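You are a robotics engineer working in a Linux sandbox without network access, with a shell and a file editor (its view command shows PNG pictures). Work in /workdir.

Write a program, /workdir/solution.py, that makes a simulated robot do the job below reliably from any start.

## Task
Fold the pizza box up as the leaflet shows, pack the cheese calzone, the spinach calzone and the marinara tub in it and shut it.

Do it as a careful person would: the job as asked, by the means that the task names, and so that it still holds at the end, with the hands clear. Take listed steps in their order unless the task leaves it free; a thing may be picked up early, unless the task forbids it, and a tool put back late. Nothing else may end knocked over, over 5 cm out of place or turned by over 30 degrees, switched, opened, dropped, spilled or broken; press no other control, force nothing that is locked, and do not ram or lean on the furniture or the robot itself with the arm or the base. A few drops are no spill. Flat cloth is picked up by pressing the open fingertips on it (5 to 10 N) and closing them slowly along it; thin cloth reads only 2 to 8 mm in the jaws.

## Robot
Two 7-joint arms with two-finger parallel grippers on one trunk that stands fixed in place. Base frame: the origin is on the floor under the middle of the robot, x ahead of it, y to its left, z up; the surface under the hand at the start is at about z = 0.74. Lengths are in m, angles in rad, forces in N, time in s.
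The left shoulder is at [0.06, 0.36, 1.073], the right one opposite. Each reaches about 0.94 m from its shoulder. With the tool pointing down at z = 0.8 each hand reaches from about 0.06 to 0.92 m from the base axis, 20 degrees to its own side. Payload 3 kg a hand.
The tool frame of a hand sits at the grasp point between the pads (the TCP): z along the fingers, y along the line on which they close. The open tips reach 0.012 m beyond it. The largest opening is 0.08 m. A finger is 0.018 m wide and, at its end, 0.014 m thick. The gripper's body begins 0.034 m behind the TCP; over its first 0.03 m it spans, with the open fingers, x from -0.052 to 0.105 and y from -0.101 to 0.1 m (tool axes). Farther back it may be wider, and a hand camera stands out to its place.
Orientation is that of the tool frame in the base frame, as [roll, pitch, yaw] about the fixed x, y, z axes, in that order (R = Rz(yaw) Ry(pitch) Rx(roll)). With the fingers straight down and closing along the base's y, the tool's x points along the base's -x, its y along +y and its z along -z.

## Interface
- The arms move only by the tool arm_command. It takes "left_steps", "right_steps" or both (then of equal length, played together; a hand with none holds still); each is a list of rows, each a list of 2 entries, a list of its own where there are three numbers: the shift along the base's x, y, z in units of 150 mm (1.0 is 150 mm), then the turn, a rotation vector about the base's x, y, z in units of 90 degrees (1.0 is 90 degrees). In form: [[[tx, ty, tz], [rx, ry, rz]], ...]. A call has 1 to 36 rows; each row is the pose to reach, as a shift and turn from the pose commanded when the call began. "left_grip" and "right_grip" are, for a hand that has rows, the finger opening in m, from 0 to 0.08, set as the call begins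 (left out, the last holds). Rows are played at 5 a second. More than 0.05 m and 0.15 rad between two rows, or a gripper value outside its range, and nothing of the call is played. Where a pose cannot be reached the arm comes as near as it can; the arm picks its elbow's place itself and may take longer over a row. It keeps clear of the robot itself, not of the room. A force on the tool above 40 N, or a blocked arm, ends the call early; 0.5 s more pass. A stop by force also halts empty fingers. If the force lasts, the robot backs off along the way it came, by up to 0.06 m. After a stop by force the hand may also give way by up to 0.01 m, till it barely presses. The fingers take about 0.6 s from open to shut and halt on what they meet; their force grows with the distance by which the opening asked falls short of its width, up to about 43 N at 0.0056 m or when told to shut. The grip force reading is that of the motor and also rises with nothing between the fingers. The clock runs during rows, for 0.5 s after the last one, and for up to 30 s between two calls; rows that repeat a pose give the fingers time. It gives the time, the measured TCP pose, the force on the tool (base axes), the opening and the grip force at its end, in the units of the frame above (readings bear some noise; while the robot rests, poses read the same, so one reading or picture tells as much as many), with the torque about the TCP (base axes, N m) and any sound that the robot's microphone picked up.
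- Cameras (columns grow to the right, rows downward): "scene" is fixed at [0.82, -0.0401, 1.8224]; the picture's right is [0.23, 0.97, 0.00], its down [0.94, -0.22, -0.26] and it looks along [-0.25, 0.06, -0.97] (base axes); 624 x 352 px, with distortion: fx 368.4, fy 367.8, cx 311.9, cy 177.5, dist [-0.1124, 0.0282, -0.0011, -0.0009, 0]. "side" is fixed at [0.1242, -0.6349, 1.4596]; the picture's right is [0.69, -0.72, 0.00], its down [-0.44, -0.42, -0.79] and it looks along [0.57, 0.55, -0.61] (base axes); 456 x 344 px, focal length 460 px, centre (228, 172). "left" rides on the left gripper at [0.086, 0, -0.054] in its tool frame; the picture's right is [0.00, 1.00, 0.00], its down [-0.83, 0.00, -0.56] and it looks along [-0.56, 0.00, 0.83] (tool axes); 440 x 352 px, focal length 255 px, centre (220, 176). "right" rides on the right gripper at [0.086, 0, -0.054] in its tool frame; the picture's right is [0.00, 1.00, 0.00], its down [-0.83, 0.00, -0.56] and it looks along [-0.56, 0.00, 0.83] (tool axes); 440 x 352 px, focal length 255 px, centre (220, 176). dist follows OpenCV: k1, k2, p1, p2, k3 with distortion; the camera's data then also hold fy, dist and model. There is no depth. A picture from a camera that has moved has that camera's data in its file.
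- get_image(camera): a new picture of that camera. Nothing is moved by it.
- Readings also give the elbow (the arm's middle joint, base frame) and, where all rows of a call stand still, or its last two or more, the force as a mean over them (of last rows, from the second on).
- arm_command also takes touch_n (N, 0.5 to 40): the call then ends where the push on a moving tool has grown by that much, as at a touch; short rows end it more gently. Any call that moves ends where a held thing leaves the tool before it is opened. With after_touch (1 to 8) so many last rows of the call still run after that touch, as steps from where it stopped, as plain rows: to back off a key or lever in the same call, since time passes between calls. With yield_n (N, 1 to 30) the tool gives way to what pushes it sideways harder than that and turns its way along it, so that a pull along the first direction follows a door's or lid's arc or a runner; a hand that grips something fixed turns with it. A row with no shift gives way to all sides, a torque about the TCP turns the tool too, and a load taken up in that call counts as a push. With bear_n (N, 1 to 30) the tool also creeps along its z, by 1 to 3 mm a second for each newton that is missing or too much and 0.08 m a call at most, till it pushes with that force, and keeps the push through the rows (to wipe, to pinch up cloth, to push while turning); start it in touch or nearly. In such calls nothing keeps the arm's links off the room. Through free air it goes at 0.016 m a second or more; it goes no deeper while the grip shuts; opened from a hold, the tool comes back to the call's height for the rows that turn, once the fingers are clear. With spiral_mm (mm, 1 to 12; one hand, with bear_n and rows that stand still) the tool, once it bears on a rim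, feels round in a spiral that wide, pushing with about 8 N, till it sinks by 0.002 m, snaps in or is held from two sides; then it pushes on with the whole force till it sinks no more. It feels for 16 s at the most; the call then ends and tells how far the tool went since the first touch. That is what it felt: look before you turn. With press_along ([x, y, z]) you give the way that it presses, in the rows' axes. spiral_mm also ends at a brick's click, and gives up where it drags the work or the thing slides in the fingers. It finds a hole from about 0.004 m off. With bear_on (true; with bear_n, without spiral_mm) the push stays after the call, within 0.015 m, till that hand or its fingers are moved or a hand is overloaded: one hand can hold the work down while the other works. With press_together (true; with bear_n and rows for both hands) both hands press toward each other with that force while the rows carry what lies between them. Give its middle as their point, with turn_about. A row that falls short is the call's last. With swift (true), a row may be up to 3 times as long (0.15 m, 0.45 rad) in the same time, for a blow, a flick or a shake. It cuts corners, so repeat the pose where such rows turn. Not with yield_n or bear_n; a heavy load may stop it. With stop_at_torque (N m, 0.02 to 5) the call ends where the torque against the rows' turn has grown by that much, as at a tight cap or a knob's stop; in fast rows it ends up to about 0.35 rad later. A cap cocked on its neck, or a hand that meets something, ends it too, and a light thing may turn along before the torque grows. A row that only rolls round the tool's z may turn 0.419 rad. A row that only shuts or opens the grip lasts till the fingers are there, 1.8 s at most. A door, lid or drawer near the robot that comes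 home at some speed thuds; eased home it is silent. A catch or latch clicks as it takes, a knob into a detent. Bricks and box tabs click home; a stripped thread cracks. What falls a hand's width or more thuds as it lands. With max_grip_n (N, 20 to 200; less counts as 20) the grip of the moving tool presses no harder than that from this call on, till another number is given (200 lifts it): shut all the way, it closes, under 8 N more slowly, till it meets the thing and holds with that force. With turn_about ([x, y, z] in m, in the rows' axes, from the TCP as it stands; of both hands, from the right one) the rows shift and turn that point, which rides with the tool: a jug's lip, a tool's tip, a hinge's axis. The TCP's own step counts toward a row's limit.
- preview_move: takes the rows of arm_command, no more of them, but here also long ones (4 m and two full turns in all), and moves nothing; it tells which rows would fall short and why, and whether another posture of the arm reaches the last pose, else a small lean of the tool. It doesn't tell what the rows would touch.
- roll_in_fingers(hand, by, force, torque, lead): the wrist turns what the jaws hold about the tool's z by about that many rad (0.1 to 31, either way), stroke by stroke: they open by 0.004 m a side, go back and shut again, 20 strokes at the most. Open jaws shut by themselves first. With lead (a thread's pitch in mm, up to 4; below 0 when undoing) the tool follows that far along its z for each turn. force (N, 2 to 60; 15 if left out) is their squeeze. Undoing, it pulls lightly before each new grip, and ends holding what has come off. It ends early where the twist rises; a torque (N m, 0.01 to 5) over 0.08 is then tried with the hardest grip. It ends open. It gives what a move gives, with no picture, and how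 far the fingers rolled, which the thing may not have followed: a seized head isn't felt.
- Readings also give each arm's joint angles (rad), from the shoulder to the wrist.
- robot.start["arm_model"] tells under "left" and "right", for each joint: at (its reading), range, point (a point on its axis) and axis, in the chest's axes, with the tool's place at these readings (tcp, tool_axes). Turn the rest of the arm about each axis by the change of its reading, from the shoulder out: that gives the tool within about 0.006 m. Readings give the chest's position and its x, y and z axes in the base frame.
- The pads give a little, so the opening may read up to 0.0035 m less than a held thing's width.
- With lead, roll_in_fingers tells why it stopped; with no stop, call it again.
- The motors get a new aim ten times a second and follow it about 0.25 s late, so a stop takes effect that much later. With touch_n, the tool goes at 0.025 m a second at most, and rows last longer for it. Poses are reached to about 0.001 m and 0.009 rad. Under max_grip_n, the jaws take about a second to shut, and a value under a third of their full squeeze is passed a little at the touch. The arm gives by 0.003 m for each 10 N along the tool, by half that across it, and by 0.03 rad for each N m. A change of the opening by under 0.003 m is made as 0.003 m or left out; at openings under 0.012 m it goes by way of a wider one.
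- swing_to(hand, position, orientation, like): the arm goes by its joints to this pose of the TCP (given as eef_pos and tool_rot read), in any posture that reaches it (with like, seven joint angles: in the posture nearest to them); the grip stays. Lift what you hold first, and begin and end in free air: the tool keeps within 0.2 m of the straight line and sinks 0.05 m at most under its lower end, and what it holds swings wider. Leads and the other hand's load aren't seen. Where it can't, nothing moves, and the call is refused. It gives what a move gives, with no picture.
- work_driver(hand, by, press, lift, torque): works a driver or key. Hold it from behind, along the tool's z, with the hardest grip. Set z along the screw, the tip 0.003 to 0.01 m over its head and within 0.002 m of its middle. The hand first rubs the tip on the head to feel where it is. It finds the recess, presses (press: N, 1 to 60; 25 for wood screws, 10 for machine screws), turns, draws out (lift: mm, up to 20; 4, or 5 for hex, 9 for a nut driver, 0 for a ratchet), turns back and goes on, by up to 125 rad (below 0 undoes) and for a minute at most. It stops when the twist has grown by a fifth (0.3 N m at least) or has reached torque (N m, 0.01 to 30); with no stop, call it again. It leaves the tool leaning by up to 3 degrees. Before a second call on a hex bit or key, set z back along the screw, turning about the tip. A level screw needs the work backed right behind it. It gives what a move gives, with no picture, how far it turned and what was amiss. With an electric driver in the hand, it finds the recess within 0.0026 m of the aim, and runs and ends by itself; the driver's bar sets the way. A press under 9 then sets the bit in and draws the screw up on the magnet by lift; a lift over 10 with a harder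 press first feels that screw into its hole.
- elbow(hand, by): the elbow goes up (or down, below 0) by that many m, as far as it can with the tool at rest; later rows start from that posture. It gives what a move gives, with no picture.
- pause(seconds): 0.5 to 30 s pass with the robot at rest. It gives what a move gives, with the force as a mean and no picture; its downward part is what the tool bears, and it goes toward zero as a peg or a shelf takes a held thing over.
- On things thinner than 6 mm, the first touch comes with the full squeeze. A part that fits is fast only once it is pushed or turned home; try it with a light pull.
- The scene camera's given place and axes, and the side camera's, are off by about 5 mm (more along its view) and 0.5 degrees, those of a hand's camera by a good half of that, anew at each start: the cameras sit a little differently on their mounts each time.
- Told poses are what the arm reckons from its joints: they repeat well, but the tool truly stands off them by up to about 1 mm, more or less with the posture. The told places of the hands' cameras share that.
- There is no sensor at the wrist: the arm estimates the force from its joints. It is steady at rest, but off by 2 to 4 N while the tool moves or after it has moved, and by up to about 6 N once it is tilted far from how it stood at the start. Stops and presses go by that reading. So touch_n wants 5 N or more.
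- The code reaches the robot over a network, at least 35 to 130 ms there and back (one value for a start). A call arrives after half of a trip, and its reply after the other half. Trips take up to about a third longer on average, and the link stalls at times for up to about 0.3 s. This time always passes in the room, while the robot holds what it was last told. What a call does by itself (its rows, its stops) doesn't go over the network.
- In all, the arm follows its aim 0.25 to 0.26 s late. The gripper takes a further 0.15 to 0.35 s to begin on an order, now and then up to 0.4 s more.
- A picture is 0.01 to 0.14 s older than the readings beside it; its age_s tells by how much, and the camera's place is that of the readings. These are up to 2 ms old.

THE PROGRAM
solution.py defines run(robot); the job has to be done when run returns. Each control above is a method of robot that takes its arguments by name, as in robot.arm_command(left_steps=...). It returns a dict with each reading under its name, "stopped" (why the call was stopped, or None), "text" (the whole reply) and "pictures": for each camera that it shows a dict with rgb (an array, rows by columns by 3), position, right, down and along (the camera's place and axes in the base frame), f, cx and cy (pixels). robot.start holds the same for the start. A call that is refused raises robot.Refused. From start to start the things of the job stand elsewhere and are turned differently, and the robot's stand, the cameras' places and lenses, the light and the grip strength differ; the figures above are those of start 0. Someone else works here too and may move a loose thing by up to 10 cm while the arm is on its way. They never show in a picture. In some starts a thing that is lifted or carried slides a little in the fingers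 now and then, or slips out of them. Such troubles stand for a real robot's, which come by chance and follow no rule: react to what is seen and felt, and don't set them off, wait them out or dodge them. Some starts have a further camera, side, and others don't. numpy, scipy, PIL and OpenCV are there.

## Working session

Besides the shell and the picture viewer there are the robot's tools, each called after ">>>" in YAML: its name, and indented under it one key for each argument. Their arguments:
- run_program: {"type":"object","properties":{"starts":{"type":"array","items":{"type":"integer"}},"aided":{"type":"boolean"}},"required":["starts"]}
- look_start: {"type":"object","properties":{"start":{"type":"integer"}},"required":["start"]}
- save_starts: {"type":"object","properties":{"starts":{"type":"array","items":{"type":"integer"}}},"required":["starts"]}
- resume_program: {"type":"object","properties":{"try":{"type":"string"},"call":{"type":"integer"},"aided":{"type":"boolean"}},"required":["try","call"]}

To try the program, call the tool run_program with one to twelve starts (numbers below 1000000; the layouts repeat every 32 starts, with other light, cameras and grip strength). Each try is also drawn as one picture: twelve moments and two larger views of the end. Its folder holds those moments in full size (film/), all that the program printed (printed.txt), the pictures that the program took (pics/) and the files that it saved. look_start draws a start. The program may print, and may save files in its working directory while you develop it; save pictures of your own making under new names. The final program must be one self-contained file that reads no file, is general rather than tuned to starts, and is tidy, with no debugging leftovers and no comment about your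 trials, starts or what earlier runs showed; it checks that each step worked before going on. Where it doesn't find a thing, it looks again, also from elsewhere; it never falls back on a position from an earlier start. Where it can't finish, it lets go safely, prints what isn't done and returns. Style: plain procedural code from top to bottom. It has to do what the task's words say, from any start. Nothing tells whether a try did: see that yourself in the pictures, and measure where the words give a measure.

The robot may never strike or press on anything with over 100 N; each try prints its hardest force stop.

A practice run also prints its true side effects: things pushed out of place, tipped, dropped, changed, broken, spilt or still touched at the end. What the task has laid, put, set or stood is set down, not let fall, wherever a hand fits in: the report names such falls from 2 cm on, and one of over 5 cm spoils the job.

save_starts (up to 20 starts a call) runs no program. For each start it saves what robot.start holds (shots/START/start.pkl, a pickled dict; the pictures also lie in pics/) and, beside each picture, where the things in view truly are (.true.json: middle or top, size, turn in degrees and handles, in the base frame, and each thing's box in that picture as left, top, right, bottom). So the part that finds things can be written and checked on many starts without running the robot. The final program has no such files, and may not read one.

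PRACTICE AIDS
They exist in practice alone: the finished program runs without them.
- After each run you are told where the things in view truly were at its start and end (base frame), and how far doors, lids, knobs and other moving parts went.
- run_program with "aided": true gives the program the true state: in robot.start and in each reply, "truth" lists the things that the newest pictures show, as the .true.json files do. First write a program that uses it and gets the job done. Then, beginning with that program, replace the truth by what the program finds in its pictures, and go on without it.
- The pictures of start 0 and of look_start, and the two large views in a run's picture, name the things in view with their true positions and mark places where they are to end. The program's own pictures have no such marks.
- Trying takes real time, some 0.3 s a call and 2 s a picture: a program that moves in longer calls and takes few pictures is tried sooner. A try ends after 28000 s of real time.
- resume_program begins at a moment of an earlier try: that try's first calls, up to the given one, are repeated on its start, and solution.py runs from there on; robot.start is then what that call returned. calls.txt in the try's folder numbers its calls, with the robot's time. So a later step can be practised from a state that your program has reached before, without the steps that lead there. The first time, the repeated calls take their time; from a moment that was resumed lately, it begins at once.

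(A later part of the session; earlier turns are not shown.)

```bash
cd /workdir && cat src/c_table.py src/d_look.py
```

```text
# ---------------------------------------------------------------- seeing the table and the food

CELL = 0.002
PLAN = np.dstack(np.meshgrid(np.arange(0.3, 1.06, CELL), np.arange(-0.56, 0.62, CELL), indexing='ij'))
FOOD = {'calzone': dict(count=2, half_length=0.029, radius=0.023, grasp_z=0.021, width=46.0, force=2.8),
        'tub': dict(count=1, half_length=0.0, radius=0.027, grasp_z=0.024, width=54.0, force=5.0)}


def plan_view(picture, height):
    """The picture laid out on a level plane above the table, white-balanced, and the cells that it shows."""
    pixels = project(picture, np.dstack([PLAN, np.full(PLAN.shape[:2], TABLE_Z + height)]))
    colour, seen = sample(picture['rgb'], pixels) + 4, sample(picture['free'], pixels) > 0.99
    tint = colour[seen] / colour[seen].mean(axis=1, keepdims=True)
    greyest = np.ptp(tint, axis=1) <= np.percentile(np.ptp(tint, axis=1), 50)
    return colour / np.median(tint[greyest], axis=0), seen


def on_table(margin=0.0):
    return (PLAN[..., 0] > state['edge'] + margin) & (PLAN[..., 1] < state['end'] - margin)


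def table_borders(picture):
    """The x of the table's near edge and the y of its left end, from a picture taken above its left part."""
    colour, seen = plan_view(picture, 0)
    grey = seen & (np.ptp(colour, axis=2) < 0.2 * colour.mean(axis=2))
    table = grey & (colour.min(axis=2) < 1.5 * np.percentile(colour.min(axis=2)[grey], 40))
    beyond = seen & ~grey

    def border(table, beyond, places):
        depth = 8
        outer, inner = (cv2.blur(mask.astype(np.float32), (1, depth), anchor=(0, anchor))
                        for mask, anchor in ((beyond, depth - 1), (table, 0)))
        crossing = outer * inner
        row = np.argmax(crossing.sum(axis=1))
        columns = crossing[row] > 0.5
        if columns.sum() < 70:
            return None
        return places[row - depth] + (places[1] - places[0]) * (
            np.median(beyond[row - depth:row + depth, columns].sum(axis=0)) - 0.5)

    edge = border(table, beyond, PLAN[:, 0, 0])
    end = border(table.T[::-1], (seen & ~table).T[::-1] & (PLAN[0, ::-1, 1:] > picture['place'][1]), PLAN[0, ::-1, 1])
    return edge, PLAN[..., 1][table].max() if end is None else end


def find_calzones(picture, height):
    """Golden-brown patches of the right size. The yaw runs along one, with its straight side to the left."""
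    colour, seen = plan_view(picture, height)
    red, green, blue = np.moveaxis(colour, 2, 0)
    golden = seen & on_table(0.004) & (red - blue > 0.22 * (red + blue)) & (green - blue > 0.25 * (red - blue))
    golden = cv2.morphologyEx(golden.astype(np.uint8), cv2.MORPH_CLOSE, np.ones((3, 3), np.uint8))
    golden = cv2.morphologyEx(golden, cv2.MORPH_OPEN, np.ones((3, 3), np.uint8))
    count, labels = cv2.connectedComponents(golden)
    rim = cv2.dilate((~seen).astype(np.uint8), np.ones((5, 5), np.uint8)) > 0
    found = []
    for label in range(1, count):
        cells = PLAN[labels == label]
        if not 2000e-6 < len(cells) * CELL ** 2 < 6000e-6 or rim[labels == label].any():
            continue
        middle = cells.mean(axis=0)
        along = np.linalg.svd(cells - middle, full_matrices=False)[2][0]
        axes = np.array([along, (-along[1], along[0])])
        local = (cells - middle) @ axes.T
        low, high = np.percentile(local, (0.5, 99.5), axis=0)
        if 0.08 < high[0] - low[0] < 0.13:
            way = along * np.sign(np.mean(local[:, 0] ** 2 * local[:, 1]))
            found.append(dict(kind='calzone', at=middle + (low + high) / 2 @ axes,
                              yaw=np.degrees(np.arctan2(way[1], way[0]))))
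    return found


def find_tub(picture, height):
    """A white disc of the lid's size, ringed by a darker ground or by the tub's own red wall."""
    colour, seen = plan_view(picture, height)
    pale = cv2.GaussianBlur(colour.min(axis=2), (0, 0), 0.7)
    red = (colour[..., 0] > 1.5 * colour[..., 1:].max(axis=2)) & (colour[..., 1] < 1.35 * colour[..., 2])

    def ring(image, radius):
        shifts = [np.round(vec(*cos_sin(angle)) * radius / CELL).astype(int) for angle in range(0, 360, 15)]
        return np.array([np.roll(image, shift, axis=(0, 1)) for shift in shifts])

    inside, outside = ring(pale, 0.0235), ring(pale, 0.0305)
    score = np.clip((inside - outside) / (0.4 * inside), 0, 1).mean(axis=0)
    score += np.minimum(ring(red & seen, 0.0305).mean(axis=0), 0.3)
    score *= ring(seen, 0.0305).all(axis=0) & on_table(0.01) & (inside.min(axis=0) > 0.7 * inside.max(axis=0))
    best = np.unravel_index(np.argmax(score), score.shape)
    if score[best] < 0.6:
        return []
    near = (np.linalg.norm(PLAN - PLAN[best], axis=2) < 0.01) * np.clip(score - 0.8 * score[best], 0, None)
    return [dict(kind='tub', at=np.tensordot(near, PLAN, 2) / near.sum(), yaw=0.0)]


def find_food(picture):
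    found = find_calzones(picture, 0.012) + find_tub(picture, 0.029)
    for item in found:
        item['range'] = np.linalg.norm(item['at'] - picture['place'][:2])
    return found


def cells_of(points):
    """The plan's columns and rows at these points."""
    return np.round((points[..., 1::-1] - PLAN[0, 0, ::-1]) / CELL).astype(np.int32)


def value_at(plan, points):
    cells = cells_of(points)
    return plan[np.clip(cells[..., 1], 0, plan.shape[0] - 1), np.clip(cells[..., 0], 0, plan.shape[1] - 1)]


def grown(plan, margin):
    size = 2 * round(margin / CELL) + 1
    return cv2.dilate(plan.astype(np.float32), cv2.getStructuringElement(cv2.MORPH_ELLIPSE, (size, size)))


def box_heights(box):
    """A plan of how high the box would stand over the table at this place."""
    heights = np.zeros(PLAN.shape[:2], np.float32)
    slabs = box_slabs({'x': box[0] * 1000, 'y': box[1] * 1000, 'yaw': box[2], **state['folds']})
    for slab in sorted(slabs, key=lambda corners: corners[:, 2].max()):
        cv2.fillConvexPoly(heights, cv2.convexHull(cells_of(slab)), slab[:, 2].max() - TABLE_Z)
    return heights


def leaflet_heights(pictures):
    """A plan of how high the leaflet stands: a broad white thing beyond the blank, leaning away from its foot."""
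    blank = grown(box_heights(state['box']), 0.008) > 0
    white = np.zeros(PLAN.shape[:2], bool)
    for picture in pictures:
        colour, seen = plan_view(picture, 0)
        pale, ground = colour.min(axis=2), seen & on_table(0.01) & ~blank
        patch = (ground & (pale > 1.5 * np.percentile(pale[ground], 35))).astype(np.uint8)
        patch = cv2.morphologyEx(patch, cv2.MORPH_CLOSE, np.ones((3, 3), np.uint8))
        white |= cv2.erode(patch, np.ones((4, 45), np.uint8), borderValue=0) > 0
    white = cv2.dilate(white.astype(np.uint8), np.ones((6, 45), np.uint8)) > 0
    return np.cumsum(np.maximum.accumulate(white, axis=0), axis=0) * CELL * np.tan(np.radians(60))


# ---------------------------------------------------------------- looking around

FOOD_VIEWS = [('left', (0.60, 0.22), 0.48, 0, 2), ('left', (0.76, 0.14), 0.45, 0, 18),
              ('right', (0.72, -0.15), 0.48, 0, 14), ('left', (0.62, 0.05), 0.42, -60, 12),
              ('left', (0.72, 0.32), 0.40, 0, 14), ('right', (0.60, -0.10), 0.42, 50, 12)]


def table_view(hand, spot, distance, heading, slant):
    return view(hand, vec(*spot, TABLE_Z), distance, heading, slant)


def accept_box(guess, measure=()):
    state['box'] = guess['x'] / 1000, guess['y'] / 1000, wrap(guess['yaw'])
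    state['folds'].update({name: guess[name] for name in measure})


def locate_box(hand, measure=(), lid=False):
    """Find the box again and read the angles of the named folds; lid asks for views that show the lid."""
    sideways = 70 * SIDE_OF[hand]
    for farther in (0, 0.1):
        target = box_point((0, -110, 60) if lid else (0, 0, 20))
        distance = (0.42 if lid else 0.34) + farther
        views = ((sideways / 3, 8), (sideways * 1.2, 30)) if lid else ((0, 22), (sideways, 18))
        pictures = [view(hand, target, distance, heading, slant) for heading, slant in views]
        guess, share = fit_box(pictures, measure, 120 + 1000 * farther, 45)
        if share > 0.55:
            accept_box(guess, measure)
            return pictures
    raise Setback('the box is not to be seen')


def calibrate_cameras():
    """Find how each hand's camera sits on its mount, from three views of the flat blank."""
    x, y, yaw = state['box']
    guess = {'x': x * 1000, 'y': y * 1000, 'yaw': yaw}
    for hand in HANDS:
        side = SIDE_OF[hand]
        pictures = [view(hand, vec(min(x, 0.64), y - side * beside, TABLE_Z), distance, side * heading, slant)
                    for beside, distance, heading, slant in ((0.03, 0.42, 0, 8), (0.0, 0.30, 80, 20), (0.08, 0.30, -50, 12))]
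        guess, share = fit_box(pictures, (), 120, 30)
        offsets = {(hand, k): state['mount'][hand][k] for k in range(6)}
        spreads = {'x': 20, 'y': 20, 'yaw': 5, **{(hand, k): 4 if k < 3 else 0.4 for k in range(6)}}
        guess, share = fit_outline(pictures, {**guess, **offsets}, spreads)
        if share < 0.7:
            raise Setback('the views of the blank do not agree')
        state['mount'][hand] = vec(*[guess[name] for name in offsets])
        accept_box(guess)


def gather_food(pictures):
    """List the food in these pictures, each thing from the picture taken most nearly above it."""
    food = []
    for item in sorted((item for picture in pictures for item in find_food(picture)), key=lambda item: item['range']):
        alike = sum(other['kind'] == item['kind'] for other in food)
        if alike < FOOD[item['kind']]['count'] and all(np.linalg.norm(item['at'] - other['at']) > 0.035 for other in food):
            food.append(item)
    state['food'] = food
    return len(food) == sum(kind['count'] for kind in FOOD.values())


def find_all_food(pictures=()):
    """Look from one place after another till all the food has been seen."""
    pictures = list(pictures)
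    for place in FOOD_VIEWS:
        if gather_food(pictures):
            return
        pictures.append(table_view(*place))
    if not gather_food(pictures):
        raise Setback('not all of the food is to be seen')


def survey():
    """Find the blank, the table's borders, the leaflet and the food."""
    pictures = [table_view(*place) for place in FOOD_VIEWS[:3]]
    state['box'] = 0.65, -0.15, 0
    guess, share = fit_box(pictures, (), 240, 180)
    if share < 0.4:
        guess, share = fit_box([table_view('right', (0.6, y), 0.5, 0, 4) for y in (-0.35, -0.1)], (), 300, 180)
    if share < 0.4:
        raise Setback('the blank is not to be seen')
    accept_box(guess)
    calibrate_cameras()
    edge, end = table_borders(pictures[0])
    if edge is None:
        edge, end = table_borders(table_view('left', (0.52, 0.25), 0.5, 0, 0))
    if edge is None:
        raise Setback("the table's edge is not to be seen")
    state['edge'], state['end'] = edge, end
    state['leaflet'] = leaflet_heights(pictures[1:])
    find_all_food(pictures)
```

```bash
cd /workdir && cat src/e_food.py src/g_run.py src/dev.py
```

```text
# ---------------------------------------------------------------- handling the food

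SLOTS = [('calzone', -36, -26, 90), ('calzone', 36, -26, -90), ('tub', 0, 50, None)]    # kind, X, Y, yaw in the box


def middle_line(item):
    return item['at'] + np.outer((-1, 0, 1), cos_sin(item['yaw'])) * FOOD[item['kind']]['half_length']


def others(item):
    return [other for other in state['food'] if other is not item]


def gap_between(item, other):
    apart = np.linalg.norm(middle_line(item)[:, None] - middle_line(other), axis=2).min()
    return apart - FOOD[item['kind']]['radius'] - FOOD[other['kind']]['radius']


def heights_around(item):
    """A plan of how high everything but this piece of food stands."""
    heights = np.zeros(PLAN.shape[:2], np.float32)
    for other in others(item):
        ends = cells_of(middle_line(other)).tolist()
        cv2.line(heights, ends[0], ends[2], 0.032, round(2 * FOOD[other['kind']]['radius'] / CELL))
    return np.maximum.reduce([heights, box_heights(state['box']), state['leaflet']])


def hand_points(width):
    """Points (m, tool frame) on the parts of the open hand that could touch something."""
    fingers = [(x, side * (width / 2 + y), z) for side in (-1, 1) for x in (-9, 9)
               for y, z in ((0, 12), (14, 12), (18, -10), (26, -34))]
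    body = [(x, y, z) for x in (-30, 0, 30) for y in range(-100, 101, 10) for z in (-34, -90)]
    fittings = [(x, y, -38) for x in (-52, 55, 80, 105) for y in (-20, 0, 20)]
    return np.array(fingers + body + fittings) / 1000


def within_reach(hand, pose):
    shoulder = np.array(state['robot'].start['chest position']) + state['robot'].start['arm_model'][hand]['point'][0]
    return np.linalg.norm(backed(pose, 207)[0] - shoulder) < 0.795


def grasps_of(item, upright):
    """The clear ways to take a piece of food, as (hand, pose, opening), the plainest first."""
    kind, heights = FOOD[item['kind']], heights_around(item)
    tight, roomy = grown(heights, 0.004), grown(heights, 0.014)
    place = vec(*item['at'], TABLE_Z + kind['grasp_z'] + value_at(box_heights(state['box']), item['at']).clip(0, 0.003))
    twists = range(-90, 90, 15) if item['kind'] == 'tub' else [0] if upright else (0, -15, 15, -30, 30)
    tilts = [(0, 0)] if upright else itertools.product((0, 10, -10, 20, 30, 38), (0, -6, 6))
    found = []
    for (pitch, roll), twist, flip, width in itertools.product(tilts, twists, (0, 180), (78, kind['width'] + 12)):
        axes = yawed(item['yaw'] + twist + flip) @ DOWN @ turn((0, 1, 0), pitch) @ turn((1, 0, 0), roll)
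        points = place + hand_points(width) @ axes.T
        if (points[:, 2] - TABLE_Z - value_at(tight, points)).min() < 0.002 or (twist and item['kind'] != 'tub' and width < 78):
            continue
        cramped = (points[:, 2] - TABLE_Z - value_at(roomy, points)).min() < 0.002
        cost = abs(pitch) / 15 + abs(roll) / 3 + 2 * cramped + (width < 78) + 0.1 * axes[0, 0]
        cost += abs(twist) / (8 if item['kind'] == 'calzone' else 900)
        found += [(cost + 3 * (hand == 'right'), hand, (place, axes), width) for hand in HANDS
                  if within_reach(hand, (place, axes))]
    return [each[1:] for each in sorted(found, key=lambda each: each[0])]


def carry_path(grasp, goal, spin, height):
    """From a grasp up by height (mm), over to the goal while turning by spin, and down to it."""
    across = [(grasp[0] + part * (goal - grasp[0]), yawed(part * spin) @ grasp[1])
              for part in sweep(0, 1, min(0.34, 45 / (abs(spin) + 1)))]
    return [grasp] + [raised(pose, height) for pose in [grasp] + across] + [across[-1]]


def spare_room():
    """A plan of how far each cell is from the table's borders and from where the box and the hands will work."""
    x, y = PLAN[..., 0], PLAN[..., 1]
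    taken = sum(box_heights(box) for box in box_path(state['box'] if is_tray() else fold_place()))
    free = on_table(0.012) & (y > 0.13) & ((y > 0.18) | (x > state['edge'] + 0.09)) & (grown(taken, 0.014) == 0)
    inside, outside = (cv2.distanceTransform(mask.astype(np.uint8), cv2.DIST_L2, 5) for mask in (free, ~free))
    return (inside - outside) * CELL


def astray(item, room):
    """By how much (m) a piece of food lies in the way, or too far off for the upright left hand."""
    in_the_way = FOOD[item['kind']]['radius'] - value_at(room, middle_line(item)).min()
    return max(in_the_way, np.linalg.norm(item['at'] - (0.06, 0.36)) - 0.77)


def plan_aside(item):
    """How to take a piece of food to a free spot near the left hand: (hand, opening, path, its new place)."""
    room, spots = spare_room(), []
    for x, y, spin in itertools.product(np.arange(0.5, 0.83, 0.015), np.arange(0.0, 0.4, 0.015), range(-90, 91, 30)):
        goal = dict(item, at=vec(x, y), yaw=item['yaw'] + spin)
        gap, off = min(gap_between(goal, other) for other in others(item)), astray(goal, room)
        if gap > 0.025 and off < max(0, astray(item, room) - 0.03):
            cost = 400 * max(off + 0.008, 0) + 100 * max(0.045 - gap, 0) + abs(spin) / 200 - 4 * min(y, 0.28)
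            spots.append((cost + np.linalg.norm(goal['at'] - item['at']), spin, goal))
    spots.sort(key=lambda spot: spot[0])
    for hand, grasp, width in grasps_of(item, upright=False)[:60]:
        if not can_follow(hand, [raised(grasp, 75), grasp]):
            continue
        paths = ((carry_path(grasp, vec(*goal['at'], TABLE_Z + FOOD[item['kind']]['grasp_z'] + 0.0005), spin,
                             72 if is_tray() else 38), goal) for _, spin, goal in spots)
        for path, goal in itertools.islice((each for each in paths if within_reach(hand, each[0][-1])), 15):
            if can_follow(hand, path):
                return hand, width, path, goal
    raise Setback(f"no way was found to move the {item['kind']}")


def plan_packing(item, slot):
    """How to take a piece of food to its slot in the box, as plan_aside gives it; None where there is no way."""
    kind, x, y, yaw = slot
    place = box_point((x, y, FOOD[kind]['grasp_z'] * 1000 + 3.5))
    for hand, grasp, width in grasps_of(item, upright=True):
        if yaw is None:
            spin = wrap(2 * (state['box'][2] - np.degrees(np.arctan2(grasp[1][1, 1], grasp[1][0, 1])))) / 2
            spins = spin, spin - np.copysign(180, spin)
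        else:
            spin = wrap(state['box'][2] + yaw - item['yaw'])
            spins = spin, spin - np.copysign(360, spin)
        for spin in spins:
            path = carry_path(grasp, place, spin, 72)
            if abs(spin) < 200 and can_follow(hand, path):
                return hand, width, path, dict(item, at=place[:2], yaw=item['yaw'] + spin)
    return None


def holds_food(hand):
    return state['reply'][hand + '_finger_force'] > 1.0 and opening(hand) > 30


def squeeze(hand, kind):
    """Close on food in small steps, just hard enough to lift it."""
    width = FOOD[kind]['width'] - 1.5
    for above in (14, 8.5, 4):
        grip(hand, width + above, rows=2)
    for _ in range(8):
        grip(hand, width)
        force = state['reply'][hand + '_finger_force']
        if force >= FOOD[kind]['force']:
            return
        width -= 0.8 if force > 0.5 else 1.6
        grip(hand, width + 5, rows=2)
    raise Setback(f'the {kind} is not in the fingers')


def hover_over(item, plan):
    """Go above a piece of food and look, till it is seen to lie where the plan takes it. Returns that plan."""
    for looks in range(5):
        planned = plan(item)
        if planned is None:
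            raise Setback(f"the {item['kind']} cannot be reached")
        hand, width, path, _ = planned
        hover = raised(path[0], 75)
        if looks and np.linalg.norm(hover[0] - aim(hand)[0]) < 0.015 and np.linalg.norm(
                rotation_between(hover[1], aim(hand)[1])) < 0.3:
            return planned
        park(OTHER[hand])
        travel(hand, (vec(min(hover[0][0], 0.72), hover[0][1], TABLE_Z + 0.22), hover[1]))
        move(hand, raised(hover, 50), hover, width=78)
        seen = [each for each in find_food(snap(hand)) if each['kind'] == item['kind']
                and np.linalg.norm(each['at'] - item['at']) < 0.04]
        if not seen:
            raise Setback(f"the {item['kind']} is no longer where it was")
        item.update(seen[0])
    raise Setback(f"the {item['kind']} does not stay in its place")


def carry(item, plan):
    """Pick up a piece of food, take it where the plan says and set it down."""
    kind = item['kind']
    hand, width, path, goal = hover_over(item, plan)
    move(hand, raised(path[0], 75), raised(path[0], 30), width=width)
    if move(hand, path[0], touch_n=7) and aim(hand)[0][2] > path[0][0][2] + 0.003:
        raise Setback(f'the fingers met something at the {kind}')
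    move(hand, path[0])
    squeeze(hand, kind)
    state['load'] = hand
    move(hand, raised(path[0], 8), path[1], step=0.02)
    move(hand, *path[2:-1], step=0.03)
    if not holds_food(hand):
        raise Setback(f'the {kind} has slipped out')
    snap(hand)
    if move(hand, path[-1], touch_n=7) and aim(hand)[0][2] > path[-1][0][2] + 0.008:
        raise Setback(f'the {kind} met something on its way down')
    grip(hand, opening(hand) + 6)
    state['load'] = None
    item.update(goal)
    move(hand, raised(path[-1], 90))


def clear_work_place():
    """Move aside all food that lies in the way or too far off, and see that it has got there."""
    for _ in range(8):
        room = spare_room()
        waiting = [item for item in state['food'] if astray(item, room) > 0.004]
        if not waiting:
            return
        carry(max(waiting, key=lambda item: item['at'][1]), plan_aside)
        if len(waiting) == 1:
            find_all_food()
    raise Setback('food still lies in the way')


def place_in_box(item):
    """Where a piece of food lies in the box's frame (mm), and its yaw there."""
    x, y, yaw = state['box']
    return (vec(*item['at'], 0) - (x, y, 0)) @ yawed(yaw) * 1000, wrap(item['yaw'] - yaw)


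def fills(item, slot):
    kind, x, y, yaw = slot
    at, turned = place_in_box(item)
    return item['kind'] == kind and np.abs(at[:2] - (x, y)).max() < 14 and (
        yaw is None or abs(wrap(2 * (turned - yaw))) < 40)


def pack(slot):
    """Lay a piece of food in its slot and see that it lies there."""
    for _ in range(4):
        if any(fills(item, slot) for item in state['food']):
            return
        loose = [item for item in state['food']
                 if item['kind'] == slot[0] and not any(fills(item, other) for other in SLOTS)]
        item = min(loose, key=lambda item: np.linalg.norm(place_in_box(item)[0]))
        if plan_packing(item, slot) is None:
            carry(item, plan_aside)
        else:
            carry(item, lambda item: plan_packing(item, slot))
        find_all_food(locate_box('left'))
    raise Setback(f'the {slot[0]} is not in its place in the box')


# ---------------------------------------------------------------- the job

def withdraw():
    """Set down what is carried, let go of the box and take both hands out of the way."""
    hand, state['load'] = state['load'], None
    if hand and holds_food(hand):
        move(hand, raised(aim(hand), (TABLE_Z + 0.02 - aim(hand)[0][2]) * 1000), touch_n=7)
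    for hand in HANDS:
        grip(hand, min(80, opening(hand) + (20 if opening(hand) > 1 else 0)), max_grip_n=200)
    for hand in HANDS:
        if aim(hand)[0][2] < TABLE_Z + 0.22:
            move(hand, backed(aim(hand), 80), may_stop=True)
    for hand in HANDS * 2:
        try:
            park(hand)
        except (Setback, state['robot'].Refused) as trouble:
            print(f'The {hand} hand is not yet out of the way: {trouble}')


def attempt(action, look_again=None, tries=TRIES):
    """Do an action; after a setback let go, look again and repeat it. Returns whether it got done."""
    for count in range(tries):
        try:
            if count and look_again:
                look_again()
            action()
            return True
        except (Setback, state['robot'].Refused) as trouble:
            print(f'Setback: {trouble}')
            withdraw()
    return False


def fold(action, hand, results, also=None, lid=False):
    """Make a fold and see that it stays. results gives the angles at which the creases should then rest,
    also those of other creases that move along."""
    def look():
        locate_box(hand, list(results), lid)

    def unfinished():
        return [name for name, angle in results.items() if state['folds'][name] < angle - 15]

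    def fold_and_look():
        if unfinished():
            action()
            state['folds'].update(results, **(also or {}))
            look()
        if unfinished():
            raise Setback(f'the {unfinished()[0]} has not stayed folded')

    return attempt(fold_and_look, look)


def job():
    """The steps of the job in their order, each as what it does and a function that tells whether it got done."""
    def look_at_table():
        find_all_food(locate_box('left'))

    def ear(hand, end):
        return lambda: fold(lambda: fold_ear(hand, end), hand, {ear_name(SIDE_OF[hand], end): 54})

    def packing(slot):
        return lambda: attempt(lambda: pack(slot), look_at_table, 6)

    def both(part, angle):
        return {f'{name} {part}': angle for name in NAME_OF.values()}

    tray = {'wall top': 86, 'inner wall': 93, **both('front ear', 90), **both('back ear', 50)}
    return [
        ('find the blank and the food', lambda: attempt(survey)),
        ('move the food out of the way', lambda: attempt(clear_work_place, look_at_table, 8)),
        ('fold up the right side', lambda: fold(fold_right_side, 'left', {'right side': 57})),
        ('fold up the left side', lambda: fold(fold_left_side, 'right', {'left side': 57})),
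        ('fold in the left back ear', ear('right', -1)),
        ('fold in the left front ear', ear('right', 1)),
        ('fold in the right back ear', ear('left', -1)),
        ('fold in the right front ear', ear('left', 1)),
        ('fold up the front wall', lambda: fold(raise_front_wall, 'left', {'front wall': 55}, {
            'wall top': 6, 'inner wall': 2, **both('front ear', 66), **both('side', 55)})),
        ('roll the front wall over', lambda: fold(roll_front_wall, 'left', {'front wall': 90, **both('side', 89)}, tray)),
        ('raise the back wall and fold the flap', lambda: fold(
            raise_lid, 'left', {'back wall': 35, 'lid flap': 60}, both('back ear', 84), lid=True)),
        ('fold in the wings', lambda: fold(fold_wings, 'left', both('lid wing', 55), lid=True)),
        ('find the food again', lambda: attempt(look_at_table)),
        ('pack the first calzone', packing(SLOTS[0])),
        ('pack the second calzone', packing(SLOTS[1])),
        ('pack the marinara tub', packing(SLOTS[2])),
        ('tuck the wings into the box', lambda: fold(tuck_wings, 'left', {'back wall': 90, 'lid': 60}, {
            **both('lid wing', 87), **both('back ear', 90)})),
        ('tuck the flap in and shut the lid', lambda: fold(tuck_flap, 'left', {'lid': 91, 'lid flap': 88})),
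    ]


def run(robot):
    state.update(robot=robot, reply=robot.start, clicks=0, load=None, mount={hand: np.zeros(6) for hand in HANDS},
                 folds={panel[0]: 0 for panel in PANELS[1:]})
    state['aim'] = {hand: measured(hand) for hand in HANDS}
    steps = job()
    for index, (_, step) in enumerate(steps):
        if not step():
            print('Not done: ' + '; '.join(what for what, _ in steps[index:]) + '.')
            return
    withdraw()
    print('The box is folded, packed and shut.')


# ================= DEV OVERLAY =================
import pickle, os, time, traceback, inspect
np.set_printoptions(precision=1, suppress=True, linewidth=200)
DEV = dict(n=0, T={}, looks=0)
def log(*a): print(*a, file=open('log.txt', 'a'))
def fmt(v): return '(' + ' '.join('%.1f' % x for x in v) + ')'
class Spy:
    def __init__(s, r): s.r = r; s.start = r.start; s.Refused = r.Refused
    def __getattr__(s, name):
        def call(**kw):
            where = [f.function + ':' + str(f.lineno) for f in inspect.stack(0)[1:9] if f.function not in ('play', 'move', 'grip', 'wait', '<lambda>', '<listcomp>', 'call')][:2]
            try: r = getattr(s.r, name)(**kw)
            except s.r.Refused as e:
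                DEV['n'] += 1; log(f"[{DEV['n']}] REFUSED {name} {where} {e}"); raise
            DEV['n'] += 1
            if name == 'get_image':
                DEV['now'] = {t['name']: t for t in r.get('truth', [])}; DEV['T'].update(DEV['now'])
            else:
                DEV['last'] = r
            extra = [l for l in r['text'].split('\n') if l and not l.startswith(('t:', 'left_', 'right_', 'chest', 'stops so far', 'left joints', 'right joints'))]
            if name in ('arm_command', 'swing_to'):
                x, y, yaw = state.get('box', (0, 0, 0)); Q = yawed(yaw); out = []
                for h in HANDS:
                    if h + '_steps' in kw or kw.get('hand') == h or np.linalg.norm(r[h + '_contact_force']) > 6:
                        out.append(f"{h[0].upper()}{fmt((np.array(r[h + '_eef_pos']) - (x, y, TABLE_Z)) @ Q * 1000)} F{fmt(np.array(r[h + '_contact_force']) @ Q)} op{r[h + '_opening'] * 1000:.1f}/{r[h + '_finger_force']}")
                log(f"[{DEV['n']}]", '<'.join(where), 'SW' if name == 'swing_to' else '', *out, *[e[:130] for e in extra if name != 'swing_to' or r['stopped']])
            return r
        return call
def tbox():
    b = DEV['T'].get('pizza box'); return b and (b['centre'][0], b['centre'][1], wrap(b['yaw'] + 180))
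def tfolds(): return {k[10:]: t['now'] for k, t in DEV['T'].items() if 'now' in t and k.startswith('pizza box ')}
_snap, _accept, _gather, _fit_box, _print = snap, accept_box, gather_food, fit_box, print
def snap(hand):
    p = _snap(hand); DEV['looks'] += 1; p['id'] = DEV['looks']
    os.makedirs('looks', exist_ok=True)
    q = {k: v for k, v in p.items() if k not in ('rgb', 'pale', 'free')}
    q.update(rgb=p['rgb'].astype(np.uint8), tool=measured(hand), width=opening(hand), T=dict(DEV['T']), now=list(DEV.get('now', [])), step=DEV.get('step'), call=DEV['n'],
             by=[f.function for f in inspect.stack(0)[1:6]], state={k: pickle.loads(pickle.dumps(state.get(k))) for k in ('box', 'folds', 'mount', 'edge', 'end', 'food')})
    pickle.dump(q, open(f"looks/{p['id']:03d}.pkl", 'wb')); return p
def fit_box(pictures, measure, span, spin):
    pickle.dump(dict(ids=[p['id'] for p in pictures], measure=list(measure), span=span, spin=spin), open(f"looks/{pictures[-1]['id']:03d}.fit", 'wb'))
    g, sh = _fit_box(pictures, measure, span, spin); t, f = tbox(), tfolds()
    log(f"FIT {[p['id'] for p in pictures]} share {sh:.2f} at {fmt((g['x'], g['y'], g['yaw']))}", 'err ' + fmt((g['x'] - t[0] * 1000, g['y'] - t[1] * 1000, wrap(g['yaw'] - t[2]))) if t else '',
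        {m: (round(float(g[m])), f.get(m)) for m in measure}, 'TRUE', {k: v for k, v in f.items() if abs(v - state['folds'][k]) > 4 and k not in measure})
    if USE_TRUTH and t and span < 200 and 'edge' in state:
        g.update({m: f.get(m, g[m]) for m in measure}, x=t[0] * 1000, y=t[1] * 1000, yaw=t[2]); sh = 1
    return g, sh
def gather_food(pictures):
    ok = _gather(pictures); out = []
    for it in state['food']:
        c = [t for k, t in DEV['T'].items() if it['kind'] in k]
        out.append(it['kind'][0] + fmt(it['at'] * 1000) + f"{it['yaw']:.0f}" + ('e' + fmt(min(((it['at'] - t['centre'][:2]) * 1000 for t in c), key=np.linalg.norm)) if c else ''))
    if pictures: log('FOOD', [p['id'] for p in pictures], ok, *out)
    return ok
def print(*a, **k):
    if 'file' not in k: log('PRINT', *a)
    _print(*a, **k)
def run(robot):
    spy = Spy(robot)
    state.update(robot=spy, reply=robot.start, clicks=0, load=None, mount={hand: np.zeros(6) for hand in HANDS}, folds={panel[0]: 0 for panel in PANELS[1:]})
    state['aim'] = {hand: measured(hand) for hand in HANDS}
    first = 0
    if RESUME:
        saved = pickle.load(open(f'/workdir/runs/{RESUME[0]}/step{RESUME[1]:02d}.pkl', 'rb')); first = RESUME[1]
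        spy.start = saved.pop('start'); DEV['n'] = saved.pop('n'); state.update(saved)
    steps = job()
    try:
        for index, (what, step) in enumerate(steps):
            if index < first: continue
            if index > LAST: return
            wait(0.5); DEV['step'] = index
            pickle.dump({**{k: v for k, v in state.items() if k not in ('robot', 'reply')}, 'n': DEV['n'], 'start': {k: v for k, v in spy.start.items() if k != 'pictures'}}, open(f'step{index:02d}.pkl', 'wb'))
            log(f"==== STEP {index} call {DEV['n']} t={state['reply']['t']} cpu={time.process_time():.0f}: {what}", f"edge {state['edge']:.4f} end {state['end']:.3f} mount {state['mount']}" if index == 1 else '')
            if not step():
                print('Not done: ' + what); return
        withdraw(); print('The box is folded, packed and shut.')
    except Exception:
        log(traceback.format_exc()); raise
```

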